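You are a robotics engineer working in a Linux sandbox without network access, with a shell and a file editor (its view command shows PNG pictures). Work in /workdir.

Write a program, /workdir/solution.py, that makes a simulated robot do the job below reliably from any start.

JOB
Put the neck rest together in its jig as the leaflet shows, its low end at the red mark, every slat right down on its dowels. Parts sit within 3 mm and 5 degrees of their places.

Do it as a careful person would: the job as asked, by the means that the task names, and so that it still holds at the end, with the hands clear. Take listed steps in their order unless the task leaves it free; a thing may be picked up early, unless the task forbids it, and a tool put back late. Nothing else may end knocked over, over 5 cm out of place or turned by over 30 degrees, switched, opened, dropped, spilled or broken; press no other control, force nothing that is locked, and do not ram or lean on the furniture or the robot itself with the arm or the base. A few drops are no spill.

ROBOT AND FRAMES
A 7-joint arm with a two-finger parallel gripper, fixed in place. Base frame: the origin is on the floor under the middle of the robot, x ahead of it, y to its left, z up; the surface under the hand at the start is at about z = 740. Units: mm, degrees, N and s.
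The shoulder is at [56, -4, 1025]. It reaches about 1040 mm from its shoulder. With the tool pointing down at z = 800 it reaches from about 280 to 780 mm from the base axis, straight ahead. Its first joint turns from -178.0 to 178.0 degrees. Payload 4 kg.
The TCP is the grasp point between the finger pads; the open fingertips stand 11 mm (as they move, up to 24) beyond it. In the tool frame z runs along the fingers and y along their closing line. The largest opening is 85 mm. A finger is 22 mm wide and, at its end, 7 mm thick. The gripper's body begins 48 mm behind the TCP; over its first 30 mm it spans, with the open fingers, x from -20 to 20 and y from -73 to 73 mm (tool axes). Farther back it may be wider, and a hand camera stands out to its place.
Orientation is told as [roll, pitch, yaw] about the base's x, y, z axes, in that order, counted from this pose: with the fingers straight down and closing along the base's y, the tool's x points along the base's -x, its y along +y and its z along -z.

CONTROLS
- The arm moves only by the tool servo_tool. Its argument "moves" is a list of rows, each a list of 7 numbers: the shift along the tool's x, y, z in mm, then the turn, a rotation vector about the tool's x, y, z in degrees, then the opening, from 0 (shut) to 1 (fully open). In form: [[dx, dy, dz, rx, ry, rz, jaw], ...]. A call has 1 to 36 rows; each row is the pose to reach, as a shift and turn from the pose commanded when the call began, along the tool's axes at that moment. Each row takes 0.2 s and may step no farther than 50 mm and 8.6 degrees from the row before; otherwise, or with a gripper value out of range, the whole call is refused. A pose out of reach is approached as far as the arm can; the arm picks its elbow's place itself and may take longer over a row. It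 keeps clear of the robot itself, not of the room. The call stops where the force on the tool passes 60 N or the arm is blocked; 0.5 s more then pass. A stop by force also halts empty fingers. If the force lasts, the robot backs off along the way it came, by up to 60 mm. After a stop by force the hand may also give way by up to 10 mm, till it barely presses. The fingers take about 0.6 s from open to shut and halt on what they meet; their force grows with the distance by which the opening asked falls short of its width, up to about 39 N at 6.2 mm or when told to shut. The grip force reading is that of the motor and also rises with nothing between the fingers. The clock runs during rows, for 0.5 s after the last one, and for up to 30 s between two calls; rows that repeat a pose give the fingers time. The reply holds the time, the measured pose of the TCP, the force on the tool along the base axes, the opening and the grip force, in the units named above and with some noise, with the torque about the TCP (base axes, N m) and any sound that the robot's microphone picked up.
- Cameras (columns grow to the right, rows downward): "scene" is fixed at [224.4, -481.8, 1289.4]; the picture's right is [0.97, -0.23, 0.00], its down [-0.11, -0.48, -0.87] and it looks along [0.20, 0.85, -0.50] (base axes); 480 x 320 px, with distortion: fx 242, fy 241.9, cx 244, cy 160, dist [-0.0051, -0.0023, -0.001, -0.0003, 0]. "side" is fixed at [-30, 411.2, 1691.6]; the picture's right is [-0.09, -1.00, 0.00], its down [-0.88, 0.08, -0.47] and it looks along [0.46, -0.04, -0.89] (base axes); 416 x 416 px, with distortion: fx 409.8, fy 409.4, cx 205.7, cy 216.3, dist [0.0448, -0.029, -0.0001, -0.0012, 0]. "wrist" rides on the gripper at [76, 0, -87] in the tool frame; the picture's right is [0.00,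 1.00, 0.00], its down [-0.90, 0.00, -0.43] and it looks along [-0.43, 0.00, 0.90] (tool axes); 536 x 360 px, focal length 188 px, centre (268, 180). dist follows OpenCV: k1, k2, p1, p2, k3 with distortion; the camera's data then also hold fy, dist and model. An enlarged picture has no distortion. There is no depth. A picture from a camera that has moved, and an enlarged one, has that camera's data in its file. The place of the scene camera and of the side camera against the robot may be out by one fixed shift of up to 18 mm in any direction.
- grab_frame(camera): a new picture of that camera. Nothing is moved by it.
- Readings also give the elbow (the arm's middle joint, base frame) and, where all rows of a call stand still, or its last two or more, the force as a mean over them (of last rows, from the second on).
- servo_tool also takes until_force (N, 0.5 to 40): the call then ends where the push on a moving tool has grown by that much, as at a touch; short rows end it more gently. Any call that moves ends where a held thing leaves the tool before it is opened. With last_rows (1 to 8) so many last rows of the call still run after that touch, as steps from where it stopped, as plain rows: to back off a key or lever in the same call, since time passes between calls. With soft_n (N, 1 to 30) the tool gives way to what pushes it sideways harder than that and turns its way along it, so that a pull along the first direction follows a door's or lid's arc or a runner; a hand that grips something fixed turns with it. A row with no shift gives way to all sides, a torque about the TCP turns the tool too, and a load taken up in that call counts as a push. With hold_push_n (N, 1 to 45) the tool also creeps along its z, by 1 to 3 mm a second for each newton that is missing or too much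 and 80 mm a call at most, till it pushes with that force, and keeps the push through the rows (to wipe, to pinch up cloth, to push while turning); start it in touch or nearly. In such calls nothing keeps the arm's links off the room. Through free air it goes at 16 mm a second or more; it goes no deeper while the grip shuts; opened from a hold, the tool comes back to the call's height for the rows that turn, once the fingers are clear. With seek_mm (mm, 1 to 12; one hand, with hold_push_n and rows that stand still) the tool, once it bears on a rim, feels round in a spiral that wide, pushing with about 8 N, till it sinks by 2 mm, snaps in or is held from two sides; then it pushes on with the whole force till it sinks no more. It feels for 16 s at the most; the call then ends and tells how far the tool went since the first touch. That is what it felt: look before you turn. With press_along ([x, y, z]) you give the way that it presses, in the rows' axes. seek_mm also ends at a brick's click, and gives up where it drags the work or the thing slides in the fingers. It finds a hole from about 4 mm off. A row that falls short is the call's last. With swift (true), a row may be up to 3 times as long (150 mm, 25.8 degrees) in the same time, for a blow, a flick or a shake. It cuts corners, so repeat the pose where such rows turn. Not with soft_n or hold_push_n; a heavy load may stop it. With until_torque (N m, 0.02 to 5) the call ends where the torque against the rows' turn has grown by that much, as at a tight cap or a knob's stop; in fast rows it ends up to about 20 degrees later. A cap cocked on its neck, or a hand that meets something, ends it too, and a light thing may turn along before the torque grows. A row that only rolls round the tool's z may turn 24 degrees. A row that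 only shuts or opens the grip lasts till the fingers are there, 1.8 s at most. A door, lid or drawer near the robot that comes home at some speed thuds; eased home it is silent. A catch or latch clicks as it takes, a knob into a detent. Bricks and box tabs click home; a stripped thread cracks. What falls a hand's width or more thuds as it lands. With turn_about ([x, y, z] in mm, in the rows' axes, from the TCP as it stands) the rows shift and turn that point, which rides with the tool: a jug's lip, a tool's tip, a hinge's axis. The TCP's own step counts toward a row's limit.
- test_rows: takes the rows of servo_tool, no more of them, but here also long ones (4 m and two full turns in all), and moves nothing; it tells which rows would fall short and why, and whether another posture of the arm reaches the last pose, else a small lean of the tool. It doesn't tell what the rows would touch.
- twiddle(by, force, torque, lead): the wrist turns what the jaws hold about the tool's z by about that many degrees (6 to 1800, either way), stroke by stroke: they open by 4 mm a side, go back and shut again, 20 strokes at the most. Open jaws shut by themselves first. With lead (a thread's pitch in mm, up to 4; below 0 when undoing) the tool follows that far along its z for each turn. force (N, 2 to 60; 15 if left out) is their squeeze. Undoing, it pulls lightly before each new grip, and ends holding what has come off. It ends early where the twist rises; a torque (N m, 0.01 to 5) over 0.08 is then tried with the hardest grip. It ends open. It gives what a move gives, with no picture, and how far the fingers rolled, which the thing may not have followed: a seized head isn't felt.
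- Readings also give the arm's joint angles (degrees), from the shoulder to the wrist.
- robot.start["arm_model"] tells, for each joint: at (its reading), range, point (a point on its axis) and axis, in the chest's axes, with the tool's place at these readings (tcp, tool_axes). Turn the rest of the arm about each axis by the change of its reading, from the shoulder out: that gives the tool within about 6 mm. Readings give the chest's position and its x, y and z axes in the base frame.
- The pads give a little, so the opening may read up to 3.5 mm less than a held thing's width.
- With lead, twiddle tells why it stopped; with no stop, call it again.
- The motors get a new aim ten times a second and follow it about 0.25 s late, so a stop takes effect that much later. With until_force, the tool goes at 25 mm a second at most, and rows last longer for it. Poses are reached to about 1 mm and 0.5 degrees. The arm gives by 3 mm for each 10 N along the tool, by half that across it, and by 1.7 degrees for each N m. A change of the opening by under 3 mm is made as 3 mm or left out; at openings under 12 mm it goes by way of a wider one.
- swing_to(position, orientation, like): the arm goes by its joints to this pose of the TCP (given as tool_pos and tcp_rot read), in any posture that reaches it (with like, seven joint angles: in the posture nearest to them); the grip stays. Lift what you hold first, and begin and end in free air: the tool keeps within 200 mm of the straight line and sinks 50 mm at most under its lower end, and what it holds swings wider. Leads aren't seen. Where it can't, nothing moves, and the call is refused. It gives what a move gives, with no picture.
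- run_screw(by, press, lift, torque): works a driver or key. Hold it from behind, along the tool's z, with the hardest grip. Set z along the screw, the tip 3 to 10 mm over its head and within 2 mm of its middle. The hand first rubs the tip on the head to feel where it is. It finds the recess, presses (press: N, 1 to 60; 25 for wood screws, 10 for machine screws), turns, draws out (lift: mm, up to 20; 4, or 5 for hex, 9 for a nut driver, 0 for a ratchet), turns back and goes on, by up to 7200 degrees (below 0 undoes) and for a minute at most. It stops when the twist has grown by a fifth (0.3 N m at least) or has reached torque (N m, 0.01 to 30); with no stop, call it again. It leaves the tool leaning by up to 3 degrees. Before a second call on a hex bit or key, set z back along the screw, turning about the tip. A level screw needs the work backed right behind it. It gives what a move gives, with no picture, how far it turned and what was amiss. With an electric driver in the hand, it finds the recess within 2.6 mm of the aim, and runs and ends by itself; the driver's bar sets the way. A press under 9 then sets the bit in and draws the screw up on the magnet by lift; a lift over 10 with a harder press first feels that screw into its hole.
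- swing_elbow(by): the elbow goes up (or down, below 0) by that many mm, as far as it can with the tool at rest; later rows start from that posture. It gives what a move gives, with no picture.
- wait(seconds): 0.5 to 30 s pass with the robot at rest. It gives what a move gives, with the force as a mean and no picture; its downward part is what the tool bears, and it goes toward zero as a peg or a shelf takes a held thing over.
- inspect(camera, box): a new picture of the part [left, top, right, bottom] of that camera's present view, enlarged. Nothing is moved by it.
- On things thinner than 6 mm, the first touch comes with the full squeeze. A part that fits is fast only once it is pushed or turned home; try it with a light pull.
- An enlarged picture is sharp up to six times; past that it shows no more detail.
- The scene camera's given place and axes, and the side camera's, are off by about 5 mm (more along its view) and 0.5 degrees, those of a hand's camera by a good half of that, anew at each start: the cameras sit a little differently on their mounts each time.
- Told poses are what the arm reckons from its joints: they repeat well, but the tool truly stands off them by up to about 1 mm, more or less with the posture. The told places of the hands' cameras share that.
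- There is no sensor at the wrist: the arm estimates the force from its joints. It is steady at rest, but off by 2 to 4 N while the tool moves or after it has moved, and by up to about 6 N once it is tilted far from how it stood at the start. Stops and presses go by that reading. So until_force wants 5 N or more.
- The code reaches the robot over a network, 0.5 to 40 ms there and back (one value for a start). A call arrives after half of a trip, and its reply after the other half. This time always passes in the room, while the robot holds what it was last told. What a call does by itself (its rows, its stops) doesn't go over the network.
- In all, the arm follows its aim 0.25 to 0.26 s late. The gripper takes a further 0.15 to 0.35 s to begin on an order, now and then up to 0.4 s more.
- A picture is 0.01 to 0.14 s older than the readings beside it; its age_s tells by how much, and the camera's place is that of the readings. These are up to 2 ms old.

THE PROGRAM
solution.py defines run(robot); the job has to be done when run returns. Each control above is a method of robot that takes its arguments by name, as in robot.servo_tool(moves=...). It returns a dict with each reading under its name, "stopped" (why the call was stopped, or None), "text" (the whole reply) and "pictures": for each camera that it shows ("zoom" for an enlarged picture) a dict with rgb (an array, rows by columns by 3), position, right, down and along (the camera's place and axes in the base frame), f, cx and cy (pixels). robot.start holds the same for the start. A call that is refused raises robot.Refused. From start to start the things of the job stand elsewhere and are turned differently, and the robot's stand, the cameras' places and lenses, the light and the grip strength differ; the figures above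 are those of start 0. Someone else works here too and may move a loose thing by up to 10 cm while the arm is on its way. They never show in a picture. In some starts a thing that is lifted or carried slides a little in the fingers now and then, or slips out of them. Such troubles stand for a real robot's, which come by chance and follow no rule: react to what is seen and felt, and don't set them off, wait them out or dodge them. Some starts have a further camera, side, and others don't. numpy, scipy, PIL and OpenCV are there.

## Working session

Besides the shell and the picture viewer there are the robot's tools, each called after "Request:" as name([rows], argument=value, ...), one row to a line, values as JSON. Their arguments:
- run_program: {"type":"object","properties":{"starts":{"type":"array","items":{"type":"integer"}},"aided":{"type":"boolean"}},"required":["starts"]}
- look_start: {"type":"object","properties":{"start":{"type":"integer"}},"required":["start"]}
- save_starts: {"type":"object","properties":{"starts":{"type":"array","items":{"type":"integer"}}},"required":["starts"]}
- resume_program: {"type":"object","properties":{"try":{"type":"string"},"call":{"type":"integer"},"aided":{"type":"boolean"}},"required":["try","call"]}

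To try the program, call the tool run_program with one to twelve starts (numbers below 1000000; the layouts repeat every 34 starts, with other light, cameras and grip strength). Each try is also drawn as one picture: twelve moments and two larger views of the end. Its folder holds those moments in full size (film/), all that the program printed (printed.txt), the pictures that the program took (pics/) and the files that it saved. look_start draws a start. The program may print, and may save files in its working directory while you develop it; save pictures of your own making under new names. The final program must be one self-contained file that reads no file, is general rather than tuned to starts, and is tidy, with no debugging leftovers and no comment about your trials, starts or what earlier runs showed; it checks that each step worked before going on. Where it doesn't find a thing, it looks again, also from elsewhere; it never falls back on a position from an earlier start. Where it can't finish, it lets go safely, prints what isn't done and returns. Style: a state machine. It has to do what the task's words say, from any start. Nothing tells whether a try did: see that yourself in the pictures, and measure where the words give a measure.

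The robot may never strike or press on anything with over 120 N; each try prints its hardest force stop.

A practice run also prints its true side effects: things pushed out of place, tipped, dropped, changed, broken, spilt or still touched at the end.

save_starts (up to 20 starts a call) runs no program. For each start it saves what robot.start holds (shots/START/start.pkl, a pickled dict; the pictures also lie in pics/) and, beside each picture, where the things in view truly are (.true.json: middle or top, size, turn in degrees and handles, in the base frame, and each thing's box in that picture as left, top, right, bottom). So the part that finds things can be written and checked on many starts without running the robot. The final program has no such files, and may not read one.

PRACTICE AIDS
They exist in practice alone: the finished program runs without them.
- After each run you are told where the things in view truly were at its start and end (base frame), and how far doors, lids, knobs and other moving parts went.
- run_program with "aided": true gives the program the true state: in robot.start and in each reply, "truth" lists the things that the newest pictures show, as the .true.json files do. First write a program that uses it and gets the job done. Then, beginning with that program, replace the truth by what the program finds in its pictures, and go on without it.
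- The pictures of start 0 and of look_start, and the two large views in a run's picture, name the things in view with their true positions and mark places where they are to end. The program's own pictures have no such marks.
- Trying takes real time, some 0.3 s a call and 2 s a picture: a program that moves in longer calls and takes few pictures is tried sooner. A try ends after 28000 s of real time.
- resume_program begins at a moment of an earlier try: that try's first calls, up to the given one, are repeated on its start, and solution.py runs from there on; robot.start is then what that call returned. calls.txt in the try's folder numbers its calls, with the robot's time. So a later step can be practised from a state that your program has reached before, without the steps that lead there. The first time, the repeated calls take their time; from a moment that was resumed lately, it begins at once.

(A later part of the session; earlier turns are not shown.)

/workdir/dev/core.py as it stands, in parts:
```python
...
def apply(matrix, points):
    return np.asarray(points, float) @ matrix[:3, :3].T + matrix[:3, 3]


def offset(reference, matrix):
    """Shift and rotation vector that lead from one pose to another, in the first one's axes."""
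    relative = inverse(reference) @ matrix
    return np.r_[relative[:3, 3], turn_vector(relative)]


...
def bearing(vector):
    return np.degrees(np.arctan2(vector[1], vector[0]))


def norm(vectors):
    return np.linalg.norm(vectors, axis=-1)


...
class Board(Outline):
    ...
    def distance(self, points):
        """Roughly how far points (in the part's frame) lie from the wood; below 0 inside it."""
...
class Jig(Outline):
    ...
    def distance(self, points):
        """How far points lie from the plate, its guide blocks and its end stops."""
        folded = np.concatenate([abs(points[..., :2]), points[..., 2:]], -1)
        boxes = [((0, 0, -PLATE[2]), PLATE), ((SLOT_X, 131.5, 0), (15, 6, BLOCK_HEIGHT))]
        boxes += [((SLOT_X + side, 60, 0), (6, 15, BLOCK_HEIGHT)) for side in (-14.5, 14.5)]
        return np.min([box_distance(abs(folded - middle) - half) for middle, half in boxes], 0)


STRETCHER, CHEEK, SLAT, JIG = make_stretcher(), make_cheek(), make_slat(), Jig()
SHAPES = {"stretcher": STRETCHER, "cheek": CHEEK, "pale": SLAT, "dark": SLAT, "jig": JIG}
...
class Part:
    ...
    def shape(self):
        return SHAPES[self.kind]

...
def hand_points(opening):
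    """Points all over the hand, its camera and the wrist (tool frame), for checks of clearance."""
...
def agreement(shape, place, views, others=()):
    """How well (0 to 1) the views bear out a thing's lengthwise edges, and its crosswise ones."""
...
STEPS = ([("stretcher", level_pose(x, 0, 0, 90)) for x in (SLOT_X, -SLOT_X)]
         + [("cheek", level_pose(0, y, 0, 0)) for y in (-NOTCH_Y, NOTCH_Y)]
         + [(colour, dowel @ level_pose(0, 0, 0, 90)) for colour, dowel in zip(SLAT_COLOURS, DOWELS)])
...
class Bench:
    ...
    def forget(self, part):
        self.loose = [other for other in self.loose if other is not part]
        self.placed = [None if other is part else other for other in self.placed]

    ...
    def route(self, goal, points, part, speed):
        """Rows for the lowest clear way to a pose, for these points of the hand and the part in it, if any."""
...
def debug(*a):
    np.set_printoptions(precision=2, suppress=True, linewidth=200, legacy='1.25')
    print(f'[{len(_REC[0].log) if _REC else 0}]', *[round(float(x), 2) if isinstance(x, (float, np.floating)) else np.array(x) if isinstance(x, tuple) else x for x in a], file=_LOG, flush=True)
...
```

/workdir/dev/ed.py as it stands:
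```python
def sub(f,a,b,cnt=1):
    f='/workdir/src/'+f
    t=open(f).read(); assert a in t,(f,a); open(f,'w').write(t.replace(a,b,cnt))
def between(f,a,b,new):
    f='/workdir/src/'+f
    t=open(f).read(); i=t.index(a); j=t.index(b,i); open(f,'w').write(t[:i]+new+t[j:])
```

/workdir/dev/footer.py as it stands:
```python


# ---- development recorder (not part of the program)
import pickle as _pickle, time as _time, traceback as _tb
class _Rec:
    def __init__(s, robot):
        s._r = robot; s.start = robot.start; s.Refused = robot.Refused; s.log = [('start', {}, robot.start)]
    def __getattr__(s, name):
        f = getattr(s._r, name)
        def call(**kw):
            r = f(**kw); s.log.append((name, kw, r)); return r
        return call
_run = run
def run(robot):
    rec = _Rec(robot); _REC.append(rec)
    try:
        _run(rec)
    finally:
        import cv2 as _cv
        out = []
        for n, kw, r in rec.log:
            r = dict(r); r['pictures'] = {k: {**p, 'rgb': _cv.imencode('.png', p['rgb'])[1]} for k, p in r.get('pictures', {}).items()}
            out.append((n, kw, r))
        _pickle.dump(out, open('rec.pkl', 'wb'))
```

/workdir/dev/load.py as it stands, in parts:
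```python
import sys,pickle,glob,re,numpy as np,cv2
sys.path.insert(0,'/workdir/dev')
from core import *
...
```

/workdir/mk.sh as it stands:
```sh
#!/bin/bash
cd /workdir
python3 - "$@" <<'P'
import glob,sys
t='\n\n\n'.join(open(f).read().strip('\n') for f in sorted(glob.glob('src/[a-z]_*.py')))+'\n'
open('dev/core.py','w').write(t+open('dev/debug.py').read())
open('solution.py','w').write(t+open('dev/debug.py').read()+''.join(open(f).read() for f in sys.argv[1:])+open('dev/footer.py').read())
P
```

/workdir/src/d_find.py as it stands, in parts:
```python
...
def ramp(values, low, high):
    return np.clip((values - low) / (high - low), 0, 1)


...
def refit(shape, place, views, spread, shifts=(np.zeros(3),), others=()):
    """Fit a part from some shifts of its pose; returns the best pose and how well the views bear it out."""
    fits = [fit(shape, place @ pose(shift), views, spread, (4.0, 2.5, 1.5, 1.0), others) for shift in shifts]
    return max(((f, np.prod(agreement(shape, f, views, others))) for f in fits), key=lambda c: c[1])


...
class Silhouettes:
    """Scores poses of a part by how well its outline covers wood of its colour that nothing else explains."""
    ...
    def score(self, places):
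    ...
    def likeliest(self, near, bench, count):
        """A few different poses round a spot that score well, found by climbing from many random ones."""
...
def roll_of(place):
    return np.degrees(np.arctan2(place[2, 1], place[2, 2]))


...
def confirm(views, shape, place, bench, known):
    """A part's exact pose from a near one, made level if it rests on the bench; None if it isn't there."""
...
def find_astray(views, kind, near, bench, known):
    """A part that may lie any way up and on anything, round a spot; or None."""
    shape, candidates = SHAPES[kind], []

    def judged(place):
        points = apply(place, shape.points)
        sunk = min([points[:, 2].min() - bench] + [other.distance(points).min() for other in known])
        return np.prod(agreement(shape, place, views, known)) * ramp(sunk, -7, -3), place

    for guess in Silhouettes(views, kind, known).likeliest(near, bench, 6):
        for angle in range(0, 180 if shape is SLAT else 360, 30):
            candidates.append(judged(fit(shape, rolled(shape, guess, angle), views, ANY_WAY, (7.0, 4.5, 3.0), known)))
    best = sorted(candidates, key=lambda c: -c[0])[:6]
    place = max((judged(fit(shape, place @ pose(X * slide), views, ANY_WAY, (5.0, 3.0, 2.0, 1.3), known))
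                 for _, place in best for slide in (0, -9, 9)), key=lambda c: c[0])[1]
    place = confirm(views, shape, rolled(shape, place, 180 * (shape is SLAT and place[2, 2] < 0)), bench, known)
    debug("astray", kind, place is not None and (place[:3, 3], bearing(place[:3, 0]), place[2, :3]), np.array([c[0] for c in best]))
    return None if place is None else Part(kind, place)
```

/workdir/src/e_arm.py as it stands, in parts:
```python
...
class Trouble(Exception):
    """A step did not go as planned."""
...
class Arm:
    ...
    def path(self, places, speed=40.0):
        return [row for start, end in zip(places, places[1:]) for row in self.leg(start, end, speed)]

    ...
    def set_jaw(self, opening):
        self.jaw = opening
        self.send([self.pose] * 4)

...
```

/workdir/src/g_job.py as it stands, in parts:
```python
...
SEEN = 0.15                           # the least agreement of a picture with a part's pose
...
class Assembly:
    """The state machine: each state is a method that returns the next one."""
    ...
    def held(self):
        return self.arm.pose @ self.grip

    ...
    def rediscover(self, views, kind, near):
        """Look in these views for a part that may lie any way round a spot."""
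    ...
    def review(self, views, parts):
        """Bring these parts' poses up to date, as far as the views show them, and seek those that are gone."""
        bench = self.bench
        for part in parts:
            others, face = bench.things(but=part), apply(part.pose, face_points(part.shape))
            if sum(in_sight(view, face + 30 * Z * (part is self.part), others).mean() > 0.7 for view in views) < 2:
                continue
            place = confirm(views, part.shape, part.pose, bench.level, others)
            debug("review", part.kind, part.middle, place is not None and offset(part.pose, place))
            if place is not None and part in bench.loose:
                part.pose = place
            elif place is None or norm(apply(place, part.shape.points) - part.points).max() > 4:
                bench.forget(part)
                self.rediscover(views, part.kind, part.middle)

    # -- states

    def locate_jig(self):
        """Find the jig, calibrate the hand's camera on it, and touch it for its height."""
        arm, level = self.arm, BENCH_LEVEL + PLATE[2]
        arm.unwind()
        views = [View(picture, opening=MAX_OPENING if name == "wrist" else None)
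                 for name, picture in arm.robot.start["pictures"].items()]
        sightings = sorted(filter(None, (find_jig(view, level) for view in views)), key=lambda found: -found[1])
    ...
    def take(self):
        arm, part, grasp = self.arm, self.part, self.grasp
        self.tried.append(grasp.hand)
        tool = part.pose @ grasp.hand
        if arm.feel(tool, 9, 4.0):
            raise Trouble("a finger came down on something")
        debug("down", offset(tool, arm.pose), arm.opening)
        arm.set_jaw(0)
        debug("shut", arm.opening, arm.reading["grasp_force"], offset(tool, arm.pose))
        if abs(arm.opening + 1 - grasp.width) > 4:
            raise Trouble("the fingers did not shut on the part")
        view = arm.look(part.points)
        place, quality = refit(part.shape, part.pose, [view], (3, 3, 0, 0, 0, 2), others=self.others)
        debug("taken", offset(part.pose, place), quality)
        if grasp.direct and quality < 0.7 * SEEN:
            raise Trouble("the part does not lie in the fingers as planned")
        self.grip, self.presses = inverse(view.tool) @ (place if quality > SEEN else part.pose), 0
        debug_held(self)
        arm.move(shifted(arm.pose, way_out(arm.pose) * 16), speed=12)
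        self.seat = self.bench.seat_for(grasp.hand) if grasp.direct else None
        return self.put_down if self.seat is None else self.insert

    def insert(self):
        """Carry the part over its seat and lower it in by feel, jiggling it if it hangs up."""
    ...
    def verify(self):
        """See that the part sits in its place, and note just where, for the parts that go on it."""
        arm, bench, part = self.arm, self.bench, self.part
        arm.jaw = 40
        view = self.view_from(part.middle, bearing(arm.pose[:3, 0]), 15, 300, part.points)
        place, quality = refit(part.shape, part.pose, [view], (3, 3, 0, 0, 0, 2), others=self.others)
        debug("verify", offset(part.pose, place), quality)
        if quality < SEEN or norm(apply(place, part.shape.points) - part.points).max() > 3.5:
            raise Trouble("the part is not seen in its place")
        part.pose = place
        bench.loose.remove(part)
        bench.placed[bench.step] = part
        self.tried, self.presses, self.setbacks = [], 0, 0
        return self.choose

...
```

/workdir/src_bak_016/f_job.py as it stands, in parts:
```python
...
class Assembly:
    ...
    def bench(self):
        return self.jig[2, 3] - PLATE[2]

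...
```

```bash
cd /workdir && grep -v "HELD\|truth" runs/017_start26/debug.txt | cut -c1-200 | awk 'NR<62 || /review|confirm|TROUBLE|elbow|put down|contorted|straight|short|jiggled|again/'
```

```text
[19] jig0 [513.28 299.76 752.65] 45.0 [-0.58  0.43 -5.01  0.08  0.18  0.01] [0.68 0.67] [65.6, 35.0, 53.8, 106.5, -43.8, 50.1, 54.3]
[22] jig [513.27 299.76 752.  ] 45.0 [-0.59  0.27 -4.4   0.08  0.18  0.01] [0.68 0.67]
[23] elbow [56.9, 43.4, 39.7, 105.8, -61.9, 34.9, 66.0] [40.0, 38.7, 13.2, 105.1, -33.7, 22.6, 43.3]
[30] elbow [14.5, 34.3, 35.5, 46.6, -32.2, 94.9, 54.2] [10.1, 33.3, 24.5, 46.2, -25.4, 93.3, 51.1]
[32] survey [('pale', [-39.0, 286.0, -12.0]), ('dark', [-26.0, 342.0, -12.0]), ('stretcher', [-61.0, 165.0, -12.0]), ('stretcher', [2.0, 232.0, -12.0]), ('cheek', [5.0, 395.0, -12.0]), ('cheek', [-2.0
[32] == step 0 stretcher [353.4  373.55 740.  ] roll 0.0 hand [-4.19  0.   33.66] [ 0.17 -0.   -0.98] 22.0 5.71 True 0 0
[34] approach [-0.85 -0.83 -0.    0.    0.    0.2 ] 0.27 [64.6, 22.3, 15.2, 109.8, -7.0, 38.7, -1.3]
[36] approach [-0.16 -0.03 -0.    0.    0.   -0.01] 0.34 [59.4, 34.8, 9.9, 111.3, -11.4, 24.8, 3.4]
[38] down [-1.29  0.18  0.43 -0.24 -0.2   0.24] 22.0
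[39] shut 16.0 42.6 [-0.21  0.25  0.42  0.24 -0.1   0.34]
[40] taken [-0.19 -0.94 -0.   -0.    0.   -0.34] 0.4
[43] in hand [-0.  -0.  -0.1] 0.44 [ 0.57 -0.03 -0.17  0.01  0.96 -0.01] 0.48 16.0
[45] insert False [-0.7   0.28  0.49  0.02  0.94  0.13] [-1.8, -0.3, 4.4] [58.3, 59.3, 40.1, 70.4, -29.4, 58.9, -64.7]
[49] pressed -0.11
[51] elbow [59.2, 56.3, 41.2, 69.8, -27.2, 61.8, -65.9] [49.1, 52.4, 18.9, 69.2, -6.1, 58.3, -79.4]
[53] verify [ 0.3   0.15 -0.    0.    0.    0.09] 0.54
[53] == step 1 stretcher [350.67 465.85 740.  ] roll -0.0 hand [-4.19  0.   33.66] [ 0.17 -0.   -0.98] 26.0 3.0 True 0 0
[55] approach [-0.79 -0.23 -0.   -0.    0.    0.2 ] 0.34 [53.4, 30.8, -8.4, 94.8, 8.3, 44.9, -14.5]
[57] approach [-0.   -0.3  -0.   -0.   -0.   -0.06] 0.36 [54.6, 41.6, -6.5, 95.7, 10.3, 33.6, -15.7]
[59] down [ 0.29  0.42  0.1  -0.18  0.2  -0.12] 26.0
[60] shut 16.0 42.5 [ 0.21  0.34  0.19 -0.27  0.2   0.37]
[61] taken [-0.14 -1.77 -0.    0.    0.    0.01] 0.36
[64] in hand [ 0.02 -0.   -0.17] 0.49 [ 0.37  0.08  0.15 -0.03  0.87 -0.05] 0.52 16.0
[67] insert True [-0.23 -0.1   8.35 -0.08 -0.09  0.23] [-2.0, 0.2, 0.1] [55.0, 42.0, 24.9, 102.0, -10.2, 37.8, -73.4]
[68] jiggled [-1.18 -0.04  0.13 -0.08  0.21  0.03] [-5.0, -2.2, 9.5] None
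[69] in hand [-0.   -0.    0.15] 0.51 [ 0.28  0.2   0.36 -0.11  0.67 -0.01] 0.57 16.0
[73] pressed -0.04
[76] verify [-0.32  0.31 -0.    0.    0.   -0.14] 0.58
[76] == step 2 cheek [237.44 582.28 740.  ] roll 0.0 hand [17.6   0.   59.22] [ 0.31 -0.   -0.95] 30.0 0.8 True 0 0
[78] approach [-0.03  0.18  0.    0.   -0.   -0.01] 0.39 [81.2, 34.1, 3.1, 85.7, 11.8, 45.9, -41.2]
[80] approach [ 0.09 -0.26 -0.   -0.   -0.    0.09] 0.33 [78.2, 42.3, 2.7, 82.6, 11.5, 40.3, -39.2]
[81] down [-0.61 -0.1  -0.39  0.11 -0.1  -0.02] 30.0
[82] shut 20.0 43.2 [-0.58 -0.24 -0.48  0.11 -0.1  -0.02]
[83] taken [-0.14 -0.62  0.    0.   -0.   -0.1 ] 0.46
[87] in hand [ 0.   -0.    0.25] 0.44 [-0.28  0.    0.65  0.01  0.09  0.03] 0.44 20.0
[89] insert False [ 0.7  -0.17 -0.2  -0.14 -0.02  0.28] [-0.9, 0.3, 1.8] [9.5, 44.3, -17.5, 93.7, 10.5, 27.2, 16.2]
[93] verify [ 0.35 -0.21  0.   -0.    0.    0.41] 0.41
[93] == step 3 cheek [181.24 629.66 740.  ] roll 0.0 hand [17.6   0.   59.22] [ 0.31 -0.   -0.95] 30.0 1.14 True 0 0
[95] approach [-0.16  0.1   0.    0.   -0.   -0.03] 0.38 [78.0, 40.1, -14.8, 75.8, 26.9, 54.9, -58.3]
[97] approach [-0.09 -0.16 -0.   -0.   -0.    0.05] 0.34 [77.0, 47.8, -12.8, 72.8, 28.5, 49.6, -57.5]
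[98] down [ 0.21 -0.38  0.4  -0.17  0.1  -0.11] 30.0
[99] shut 20.0 42.7 [ 0.21 -0.38  0.4   0.37  0.2   0.08]
[100] taken [-0.03 -0.32  0.   -0.   -0.   -0.04] 0.42
[103] in hand [-0.01 -0.02  0.09] 0.5 [-0.2  -0.04  0.38  0.04  0.09  0.02] 0.5 20.0
[105] insert False [ 0.97  0.05 -0.17  0.07 -0.26 -0.07] [-1.1, -0.9, 3.8] [31.4, 40.3, -18.3, 103.5, 31.0, 21.6, -26.3]
[109] verify [ 0.32  0.03  0.   -0.   -0.   -0.03] 0.41
[109] == step 4 pale [641.92 180.07 740.  ] roll -0.0 hand [-7.26  0.   27.75] [ 0.31 -0.   -0.95] 37.0 2.79 True 0 0
[111] approach [-0.82 -0.83 -0.    0.    0.    0.21] 0.42 [-10.9, 38.7, -32.5, 91.1, 15.6, 40.5, 23.3]
[113] approach [ 0.03  0.68 -0.    0.    0.   -0.22] 0.52 [-4.6, 50.0, -26.9, 89.2, 19.2, 30.3, 20.7]
[118] down [-0.51 -0.38 -0.01  0.32  0.1  -0.05] 37.2
[119] shut 28.8 42.6 [-0.51 -0.38 -0.01  0.32  0.1  -0.05]
[120] taken [ 0.97  0.04 -0.   -0.    0.    0.01] 0.39
[123] in hand [-0.   -0.02 -0.25] 0.37 [ 0.11  0.05 -0.09 -0.01  0.32 -0.01] 0.38 28.8
[125] insert False [-0.33  0.29  7.3   0.28 -0.11  0.03] [-0.8, 0.3, -1.0] [62.5, 33.9, 25.3, 116.3, 9.2, 27.1, -95.4]
[129] pressed 0.07
[132] verify [ 0.45 -0.33  0.02 -0.    0.    0.01] 0.44
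[132] == step 5 dark [252.58 523.43 740.  ] roll 0.0 hand [-7.26  0.   27.75] [ 0.31 -0.   -0.95] 39.0 2.45 True 0 0
[134] approach [-0.56  0.2   0.   -0.    0.    0.05] 0.58 [75.6, 28.3, -2.6, 103.7, 19.7, 34.3, -47.1]
[136] approach [-0.26 -0.08 -0.    0.    0.    0.02] 0.52 [75.5, 41.4, 0.9, 102.2, 22.1, 22.0, -48.2]
[140] down [ 0.18 -0.26 -0.95  0.13  0.1   0.21] 40.0
[141] shut 28.8 42.5 [ 0.18 -0.26 -0.95  0.13  0.1   0.21]
[172] elbow [75.4, 35.9, 45.3, 114.1, -22.0, 22.6, -68.0] [53.1, 30.2, 12.4, 113.2, 28.9, 23.6, -115.7]
[193] elbow [68.9, 33.2, 35.1, 113.5, -5.2, 15.4, -85.8] [65.4, 32.2, 29.9, 113.3, 6.5, 15.5, -96.8]
[210] jiggled [-0.02  1.01  4.16 -0.16 -0.03 -0.12] [-4.7, -0.6, 8.5] None
[217] elbow [73.1, 37.4, 43.3, 105.5, -19.8, 22.9, -73.4] [63.2, 33.8, 27.4, 105.1, 7.3, 21.8, -97.9]
[239] elbow [64.1, 43.0, 35.2, 82.3, -8.7, 47.1, -81.5] [52.7, 40.2, 14.4, 81.8, 11.2, 47.2, -96.4]
[266]    confirm 0.72 0.73 45.25
[266] review pale [431.62 217.55 792.87] [-0.02  0.61 -1.7   1.07 -0.09  0.03]
[266]    confirm 0.61 0.63 50.01
[266] review dark [458.08 244.65 797.65] [  1.39  -2.4   -1.91 -12.76   0.53  -0.32]
[266]    confirm 0.56 0.05 86.76
[266]    confirm 0.8 0.67 62.63
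[266] review pale [485.69 271.03 806.45] [ 0.56  0.74 -1.75 -0.32  0.32 -0.27]
[266]    confirm 0.77 0.68 76.84
[266] review pale [512.05 297.47 819.2 ] [-0.06  0.53 -1.41 -0.48 -0.19 -0.08]
[266]    confirm 0.74 0.66 89.99
[266] review pale [539.13 323.63 834.19] [-0.13 -0.79 -1.3  -5.03 -0.01 -0.03]
[266]    confirm 0.56 0.7 102.31
[266] review dark [566.95 352.47 846.22] [ 0.05  0.55 -1.1   2.59 -0.31 -0.02]
[266]    confirm 0.59 0.66 104.69
[266] review pale [596.28 381.05 850.54] [ 0.36  1.36 -1.3   0.94  1.11  0.42]
[266]    confirm 0.52 0.18 109.94
[266] TROUBLE check_all a slat has left its place time: 485.4 | tool_pos: [526.7, 187.1, 1043.2] | tcp_rot: [0.2, 20.0, -85.1] | contact_force: [-1.5, 0.5, 1.0] | mean force: [-1.39, 0.58, 1.07] | mom
[274]    confirm 0.78 0.66 77.45
[274] review pale [512.05 297.47 819.2 ] [ 0.32  0.4  -0.49 -1.48  0.12 -0.14]
[274]    confirm 0.77 0.65 62.58
[274] review pale [485.69 271.03 806.45] [ 0.14  0.66 -0.93 -1.01 -0.16 -0.16]
[274]    confirm 0.76 0.64 92.5
[274] review pale [539.13 323.63 834.19] [-0.63 -0.11 -1.03 -0.87 -0.4   0.12]
[274]    confirm 0.57 0.66 102.74
[274] review dark [566.95 352.47 846.22] [-0.09  0.33 -0.68  0.77 -0.54 -0.12]
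[274]    confirm 0.71 0.69 46.16
[274] review pale [431.62 217.55 792.87] [ 0.16  0.59 -0.92  0.82  0.17 -0.06]
[275] elbow [-28.2, 27.8, -46.9, 87.9, -4.5, 65.2, 76.0] [-12.3, 22.5, -21.2, 88.4, -18.2, 67.6, 87.7]
[279]    confirm 0.21 0.17 136.15
[279]    confirm 0.39 0.43 94.94
[283]    confirm 0.22 0.13 173.6
[283]    confirm 0.26 0.06 141.49
[287]    confirm 0.41 0.4 74.18
[287]    confirm 0.46 0.05 116.43
[291]    confirm 0.2 0.16 143.94
[291]    confirm 0.19 0.08 142.9
[296]    confirm 0.26 0.49 118.64
[296]    confirm 0.34 0.33 99.55
[297] elbow [34.9, 17.1, -37.2, 69.9, 14.5, 90.5, -24.1] [51.5, 14.3, -12.2, 70.5, 6.5, 89.3, -17.4]
[301]    confirm 0.12 0.15 93.78
[305]    confirm 0.57 0.37 35.69
```

View /workdir/runs/017_start1/film.png

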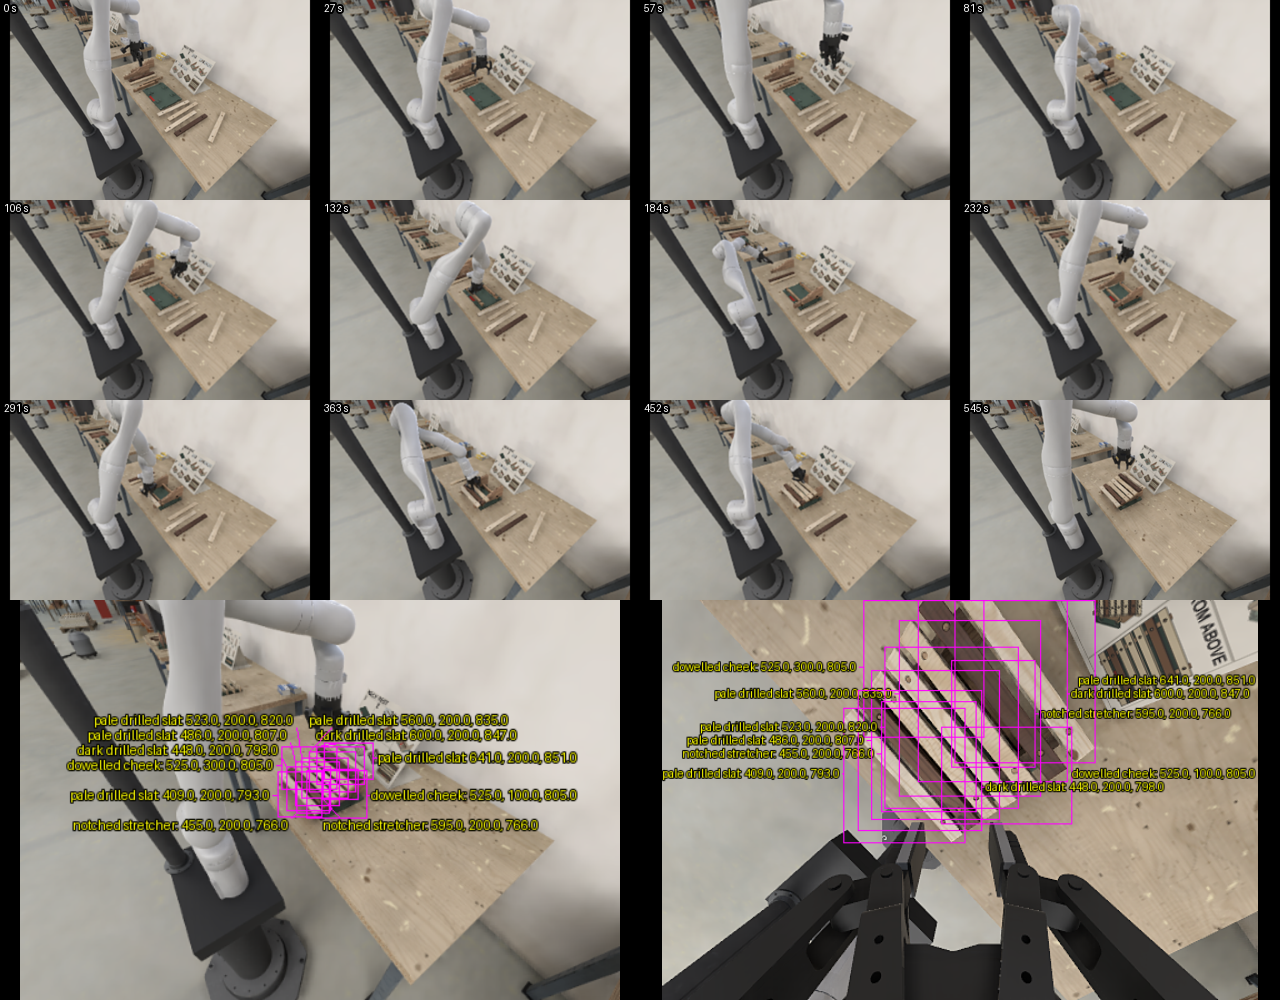

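```bash
cd /workdir && awk -F'[][]' '$2>=200 && $2<=216' runs/017_start26/debug.txt | cut -c1-200; grep -v "HELD\|truth" runs/017_start1/debug.txt | cut -c1-200 | awk '/== step 3/,/== step 4/' ; grep "review\|confirm\|TROUB\|jiggled" runs/017_start1/debug.txt | cut -c1-150; grep -A2 "HELD cheek" runs/017_start1/debug.txt | grep truth
```

```text
[201] down [-0.13  0.23  0.21 -0.13  0.2   0.09] 40.0
[202] shut 28.8 43.1 [-0.06  0.3   0.24 -0.1   0.2  -0.01]
[203] taken [ 1.08 -1.09 -0.    0.    0.   -0.02] 0.44
[203] HELD pale [819.69 -48.6  747.31] 42.65 0.24
[203]    truth pale drilled slat in part [0.58 1.65 0.69] in tool [ 0.77 -1.65 -0.48] 43.0 0
[206] in hand [ 0.   -0.03 -0.08] 0.41 [-0.08  0.03  0.15  0.    0.17 -0.04] 0.4 28.8
[206] HELD pale [531.11 317.28 862.34] -44.89 22.05
[206]    truth pale drilled slat in part [-0.59  0.28 -0.48] in tool [-0.71 -0.28  0.27] -45.0 22
[209] insert True [-0.24  0.57 13.55  0.03  0.01  0.04] [-0.7, 1.1, -0.4] [71.7, 39.2, 41.5, 105.0, -20.7, 21.4, -73.1]
[210] jiggled [-0.02  1.01  4.16 -0.16 -0.03 -0.12] [-4.7, -0.6, 8.5] None
[211] in hand [-0.    0.07  0.16] 0.39 [-0.25  0.    0.07  0.01 -0.06  0.08] 0.42 28.8
[211] HELD pale [538.1  324.44 838.44] -45.14 21.84
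[211]    truth pale drilled slat in part [-0.47  0.14 -0.53] in tool [-0.61 -0.14  0.35] -45.0 22
[215] pressed 0.53
[93] == step 3 cheek [597.89 664.92 739.51] roll -0.0 hand [-27.8   0.   43.1] [ 0.74 -0.   -0.67] 30.0 31.99 False 0 0
[95] approach [ 1.22  0.5   0.   -0.   -0.   -0.08] 0.34 [83.4, 72.2, 34.5, 36.5, 15.4, 62.8, -82.9]
[97] approach [-0.59 -0.17  0.   -0.   -0.    0.02] 0.32 [71.2, 81.4, 32.8, 16.6, 13.9, 67.0, -75.7]
[98] down [-0.52 -0.4  -0.4  -0.32  0.1   0.11] 30.1
[99] shut 19.9 32.7 [-0.37 -0.5  -0.54 -0.32  0.2   0.11]
[100] taken [-0.4   0.24  0.   -0.   -0.   -0.07] 0.44
[101] put down at [ 13.25 180.   -12.  ] 0.0 0.0
[103] in hand [ 0.   -0.    0.02] 0.43 [ 0.35 -0.03 -0.2  -0.   -0.15 -0.01] 0.43 19.9
[104] set [ 1.05  0.21  0.5   0.03 -0.23  0.29] [93.0, 64.5, 52.4, 109.5, 21.3, -0.9, -93.2]
[108] elbow [97.1, 52.3, 54.3, 111.6, 23.4, 7.6, -88.2] [76.4, 41.9, 20.3, 110.8, 81.6, 29.2, -137.8]
[111] elbow [8.9, 24.9, -43.4, 82.4, 21.3, 65.2, -16.6] [15.2, 22.5, -32.7, 82.7, 15.2, 63.8, -11.9]
[116]    confirm 0.58 0.52 0.79
[116] review cheek [554.7  379.14 775.66] [-0.17 -0.34  0.   -0.   -0.    0.11]
[116]    confirm 0.63 0.71 0.47
[116] review pale [509.93 485.09 747.01] [-0.78  0.04  0.   -0.   -0.    0.09]
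[116]    confirm 0.78 0.75 1.71
[116] review dark [520.68 539.56 747.01] [-0.83  0.46  0.    0.   -0.    0.06]
[116] survey [('pale', [-15.0, 286.0, -12.0]), ('dark', [-5.0, 341.0, -12.0]), ('cheek', [13.0, 180.0, -12.0]), ('dark', [-6.0, -368.0, -12.0]), ('pale', [-46.0, -306.0, -12.0]), ('pale', [27.0, -246.
[116] == step 3 cheek [537.78 378.77 739.51] roll -0.0 hand [17.6   0.   59.22] [ 0.31 -0.   -0.95] 30.0 1.15 True 0 0
[117] elbow [-20.3, 45.3, -66.5, 72.6, 20.2, 71.6, 55.3] [11.4, 30.3, 0.8, 73.9, -26.5, 73.8, 88.7]
[119] approach [ 0.29  0.1   0.   -0.   -0.    0.07] 0.36 [67.5, 38.8, 36.3, 83.7, -13.4, 49.8, -32.7]
[120] elbow [67.5, 38.8, 36.3, 83.7, -13.4, 49.8, -32.7] [55.3, 36.0, 15.0, 83.2, 4.9, 48.9, -46.7]
[122] approach [ 0.   -0.18 -0.   -0.   -0.    0.02] 0.32 [51.2, 43.8, 14.0, 80.5, 3.5, 43.2, -44.3]
[123] down [-0.59 -0.33  0.26  0.47 -0.1  -0.21] 30.4
[124] shut 19.9 33.0 [-0.75 -0.23 -0.21  0.37 -0.1  -0.21]
[125] taken [-0.21  0.16  0.   -0.   -0.    0.25] 0.39
[128] in hand [-0.   -0.    0.22] 0.47 [-0.29  0.01  0.62 -0.01  0.12  0.01] 0.47 19.9
[133] insert False [ 0.52 -0.09 -0.17 -0.23 -0.15 -0.02] [-1.3, -1.9, 2.1] [46.1, 41.8, 13.4, 97.2, 4.1, 27.2, -40.5]
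[137] verify [ 0.22 -0.24 -0.   -0.   -0.    0.07] 0.41
[137] == step 4 pale [514.83  16.39 739.51] roll 0.0 hand [ 4.08 -0.   27.05] [-0.17  0.   -0.98] 39.0 4.26 True 0 0
[116]    confirm 0.58 0.52 0.79
[116] review cheek [554.7  379.14 775.66] [-0.17 -0.34  0.   -0.   -0.    0.11]
[116]    confirm 0.63 0.71 0.47
[116] review pale [509.93 485.09 747.01] [-0.78  0.04  0.   -0.   -0.    0.09]
[116]    confirm 0.78 0.75 1.71
[116] review dark [520.68 539.56 747.01] [-0.83  0.46  0.    0.   -0.    0.06]
[236] jiggled [-1.08  1.45  5.88 -0.2   0.03 -0.06] [-2.7, -1.9, 8.9] None
[291]    confirm 0.79 0.72 45.63
[291] review pale [408.13 199.34 792.39] [ 0.22 -0.08 -0.96  0.34 -0.05 -0.17]
[291]    confirm 0.74 0.7 53.13
[291] review dark [446.59 198.37 797.16] [ 0.76 -0.85 -0.91 -2.16  0.22  0.04]
[291]    confirm 0.82 0.58 65.73
[291] review pale [485.2  198.49 805.97] [ 0.2   0.48  0.29  0.7   0.69 -0.39]
[291]    confirm 0.79 0.64 78.21
[291] review pale [522.9  199.41 818.72] [ 0.46 -0.37  0.32 -0.59  0.18 -0.08]
[291]    confirm 0.74 0.67 91.36
[291] review pale [560.38 199.37 833.7 ] [ 0.71 -1.2  -0.57 -1.5  -0.03 -0.09]
[291]    confirm 0.58 0.68 100.98
[291] review dark [599.98 198.51 845.73] [ 0.68  0.08 -0.99  0.86  0.12 -0.04]
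[291]    confirm 0.7 0.7 103.79
[291] review pale [640.65 199.21 850.06] [-0.11 -0.48  0.07 -0.74  0.2  -0.01]
[83]    truth dowelled cheek in part [0.03 0.39 0.58] in tool [ 0.2  -0.39 -0.54] -94.0 0
[87]    truth dowelled cheek in part [-0.2   0.7   0.68] in tool [ 0.02 -0.7  -0.71] -90.0 0
[100]    truth dowelled cheek in part [-1.41  0.12  0.47] in tool [-0.59 -0.11 -1.37] -92.0 0
[103]    truth dowelled cheek in part [-1.12 -0.13  0.67] in tool [-0.24  0.14 -1.28] -90.0 0
[104]    truth dowelled cheek in part [-0.78 -0.3  -0.03] in tool [-0.54  0.3  -0.56] -90.0 0
[125]    truth dowelled cheek in part [-0.14  1.02  0.68] in tool [ 0.08 -1.02 -0.68] -90.0 0
[128]    truth dowelled cheek in part [-0.83  1.    0.45] in tool [-0.66 -1.   -0.68] -90.0 0
```

```bash
cd /workdir && python3 - <<'P'
import sys; sys.path.insert(0,'/workdir/dev')
from ed import *
j='g_job.py'
between(j,'''            place = confirm(views, part.shape, part.pose''','''    # -- states''','''            if part in bench.loose:
                place = confirm(views, part.shape, part.pose, bench.level, others)
                debug("review", part.kind, part.middle, place is not None and offset(part.pose, place))
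                if place is not None:
                    part.pose = place
                    continue
            elif self.in_place(part, views, others) is not None:
                continue
            bench.forget(part)
            self.rediscover(views, part.kind, part.middle)

    def in_place(self, part, views, others):
        """The exact pose of a part that should be in its seat; None if the views don't show it there."""
        place, quality = refit(part.shape, part.pose, views, (3, 3, 0, 0, 0, 2), others=others)
        debug("in place", part.kind, offset(part.pose, place), quality)
        return place if quality > SEEN and norm(apply(place, part.shape.points) - part.points).max() < 3.5 else None

''')
between(j,'''        place, quality = refit(part.shape, part.pose, [view], (3, 3, 0, 0, 0, 2), others=self.others)
        debug("verify"''','''            raise Trouble("the part is not seen in its place")''','''        place = self.in_place(part, [view], self.others)
        if place is None:
''')
d='d_find.py'
sub(d,'''    debug("astray", kind, place is not None and (place[:3, 3], bearing(place[:3, 0]), place[2, :3]), np.array([c[0] for c in best]))
    return None if place is None else Part(kind, place)''','''    debug("astray", kind, *([] if place is None else [place[:3, 3], bearing(place[:3, 0]), roll_of(place), "sunk", sunk(place), "sil", silhouettes.score(place[None])]), np.array([c[0] for c in best]))
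    return Part(kind, place) if place is not None and sunk(place) > -4 else None''')
between(d,'''    shape, candidates = SHAPES[kind], []

    def judged''','''        for angle in range(0, 180''','''    shape, silhouettes, candidates = SHAPES[kind], Silhouettes(views, kind, known), []

    def sunk(place):
        points = apply(place, shape.points)
        return min([points[:, 2].min() - bench] + [other.distance(points).min() for other in known])

    def judged(place):
        return np.prod(agreement(shape, place, views, known)) * ramp(sunk(place), -7, -3), place

    for guess in silhouettes.likeliest(near, bench, 6):
''')
P
cat > dev/drop_main.py <<'P'


# ---- forced drops (development only)
_travel = Assembly.travel
_state = {}
def _dropping_travel(self, goal):
    if 'rng' not in _state:
        _state['rng'] = rng = np.random.default_rng(int(self.arm.robot.start['pictures']['wrist']['rgb'].sum()) + SEED)
        _state['steps'] = PICK(rng)
        debug('DROP STEPS', _state['steps'])
    if self.grip is not None and self.seat is not None and self.bench.step in _state['steps']:
        _state['steps'].remove(self.bench.step)
        arm = self.arm
        points = np.vstack([hand_points(round(arm.opening)), apply(self.grip, self.part.shape.points)])
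        rows = self.bench.route(goal, points, self.part, 20.0 if self.part.shape is CHEEK else 25.0)
        k = int(_state['rng'].integers(3, len(rows) + 1))
        start = arm.pose
        k = min(k, 36)
        arm.reading = arm.robot.servo_tool(moves=[[*offset(start, p).tolist(), 0.0 if i < k - 3 else (arm.opening + 6) / 85] for i, p in enumerate(rows[:k])])
        arm.set_jaw(0)
        debug('FORCED DROP', k, len(rows), arm.opening, self.held[:3, 3])
        raise Trouble('forced drop')
    return _travel(self, goal)
Assembly.travel = _dropping_travel
P
cat > dev/cfg.py <<'P'

SEED = 0
def PICK(rng): return {0, 1, 2, 3}
_choose = Assembly.choose
def choose(self):
    return None if self.bench.placed[3] else _choose(self)
Assembly.choose = choose
P
./mk.sh dev/drop_main.py dev/cfg.py
```

```text
(no output)
```

Request:
run_program(starts=[19,23], aided=true)

```text
start 19: the program ran to its end; ended at 254 s after 121 calls; force stops 0; side effects: none; picture: runs/018_start19/film.png
truly, at the start (base frame, mm): notched stretcher middle [332.0, 440.0, 754.0], turned 48.0 degrees; notched stretcher middle [263.0, 447.0, 754.0], turned 47.0 degrees; dowelled cheek middle [141.0, 561.0, 793.0], turned -45.0 degrees; dowelled cheek middle [79.0, 610.0, 793.0], turned -56.0 degrees; pale drilled slat middle [567.0, 163.0, 747.0], turned 40.0 degrees; dark drilled slat middle [692.0, 9.0, 747.0], turned 56.0 degrees; pale drilled slat middle [611.0, 119.0, 747.0], turned 44.0 degrees; pale drilled slat middle [650.0, 71.0, 747.0], turned 46.0 degrees; pale drilled slat middle [240.0, 499.0, 747.0], turned 41.0 degrees; dark drilled slat middle [215.0, 577.0, 747.0], turned 45.0 degrees; pale drilled slat middle [823.0, -12.0, 747.0], turned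 55.0 degrees
truly, at the end (base frame, mm): notched stretcher middle [492.0, 350.0, 766.0], turned -45.0 degrees; notched stretcher middle [250.0, 459.0, 748.0], turned 42.0 degrees; dowelled cheek middle [141.0, 561.0, 793.0], turned -45.0 degrees; dowelled cheek middle [79.0, 610.0, 793.0], turned -56.0 degrees; pale drilled slat middle [567.0, 163.0, 747.0], turned 40.0 degrees; dark drilled slat middle [692.0, 9.0, 747.0], turned 56.0 degrees; pale drilled slat middle [611.0, 119.0, 747.0], turned 44.0 degrees; pale drilled slat middle [650.0, 71.0, 747.0], turned 46.0 degrees; pale drilled slat middle [239.0, 500.0, 747.0], turned 40.0 degrees; dark drilled slat middle [215.0, 577.0, 747.0], turned 45.0 degrees; pale drilled slat middle [823.0, -12.0, 747.0], turned 55.0 degrees
In state 'insert': forced drop
In state 'insert': forced drop
In state 'take': a finger came down on something
In state 'put_down': there is no free spot for the part
In state 'put_down': there is no free spot for the part
In state 'put_down': there is no free spot for the part
In state 'put_down': there is no free spot for the part
In state 'put_down': there is no free spot for the part
In state 'put_down': there is no free spot for the part
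In state 'put_down': there is no free spot for the part
In state 'put_down': there is no free spot for the part
In state 'put_down': there is no free spot for the part
In state 'put_down': there is no free spot for the part
In state 'put_down': there is no free spot for the part
Not done: part 2 (stretcher), part 3 (cheek), part 4 (cheek), part 5 (pale), part 6 (dark), part 7 (pale), part 8 (pale), part 9 (pale), part 10 (dark), part 11 (pale)

start 23: the program ran to its end; ended at 608 s after 270 calls; force stops 0; side effects: none; picture: runs/018_start23/film.png
truly, at the start (base frame, mm): notched stretcher middle [306.0, 429.0, 754.0], turned 46.0 degrees; notched stretcher middle [278.0, 477.0, 754.0], turned 48.0 degrees; dowelled cheek middle [233.0, 651.0, 793.0], turned -40.0 degrees; dowelled cheek middle [157.0, 673.0, 793.0], turned -40.0 degrees; pale drilled slat middle [576.0, 174.0, 747.0], turned 37.0 degrees; dark drilled slat middle [701.0, 41.0, 747.0], turned 47.0 degrees; pale drilled slat middle [617.0, 115.0, 747.0], turned 46.0 degrees; pale drilled slat middle [645.0, 61.0, 747.0], turned 46.0 degrees; pale drilled slat middle [217.0, 480.0, 747.0], turned 44.0 degrees; dark drilled slat middle [197.0, 538.0, 747.0], turned 45.0 degrees; pale drilled slat middle [742.0, -29.0, 747.0], turned -131.0 degrees
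truly, at the end (base frame, mm): notched stretcher middle [343.0, 219.0, 748.0], turned -44.0 degrees; notched stretcher middle [278.0, 477.0, 754.0], turned 48.0 degrees; dowelled cheek middle [233.0, 651.0, 793.0], turned -40.0 degrees; dowelled cheek middle [157.0, 673.0, 793.0], turned -40.0 degrees; pale drilled slat middle [576.0, 174.0, 747.0], turned 37.0 degrees; dark drilled slat middle [701.0, 41.0, 747.0], turned 47.0 degrees; pale drilled slat middle [617.0, 115.0, 747.0], turned 46.0 degrees; pale drilled slat middle [645.0, 61.0, 747.0], turned 46.0 degrees; pale drilled slat middle [217.0, 480.0, 747.0], turned 44.0 degrees; dark drilled slat middle [197.0, 538.0, 747.0], turned 45.0 degrees; pale drilled slat middle [742.0, -29.0, 747.0], turned -131.0 degrees
In state 'insert': forced drop
In state 'take': the part slipped out of the fingers
In state 'put_down': the part slipped out of the fingers
In state 'take': a finger came down on something
In state 'take': a finger came down on something
In state 'take': a finger came down on something
In state 'take': a finger came down on something
In state 'take': a finger came down on something
In state 'take': a finger came down on something
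In state 'take': a finger came down on something
In state 'take': a finger came down on something
In state 'take': a finger came down on something
In state 'take': a finger came down on something
Not done: part 1 (stretcher), part 2 (stretcher), part 3 (cheek), part 4 (cheek), part 5 (pale), part 6 (dark), part 7 (pale), part 8 (pale), part 9 (pale), part 10 (dark), part 11 (pale)
```

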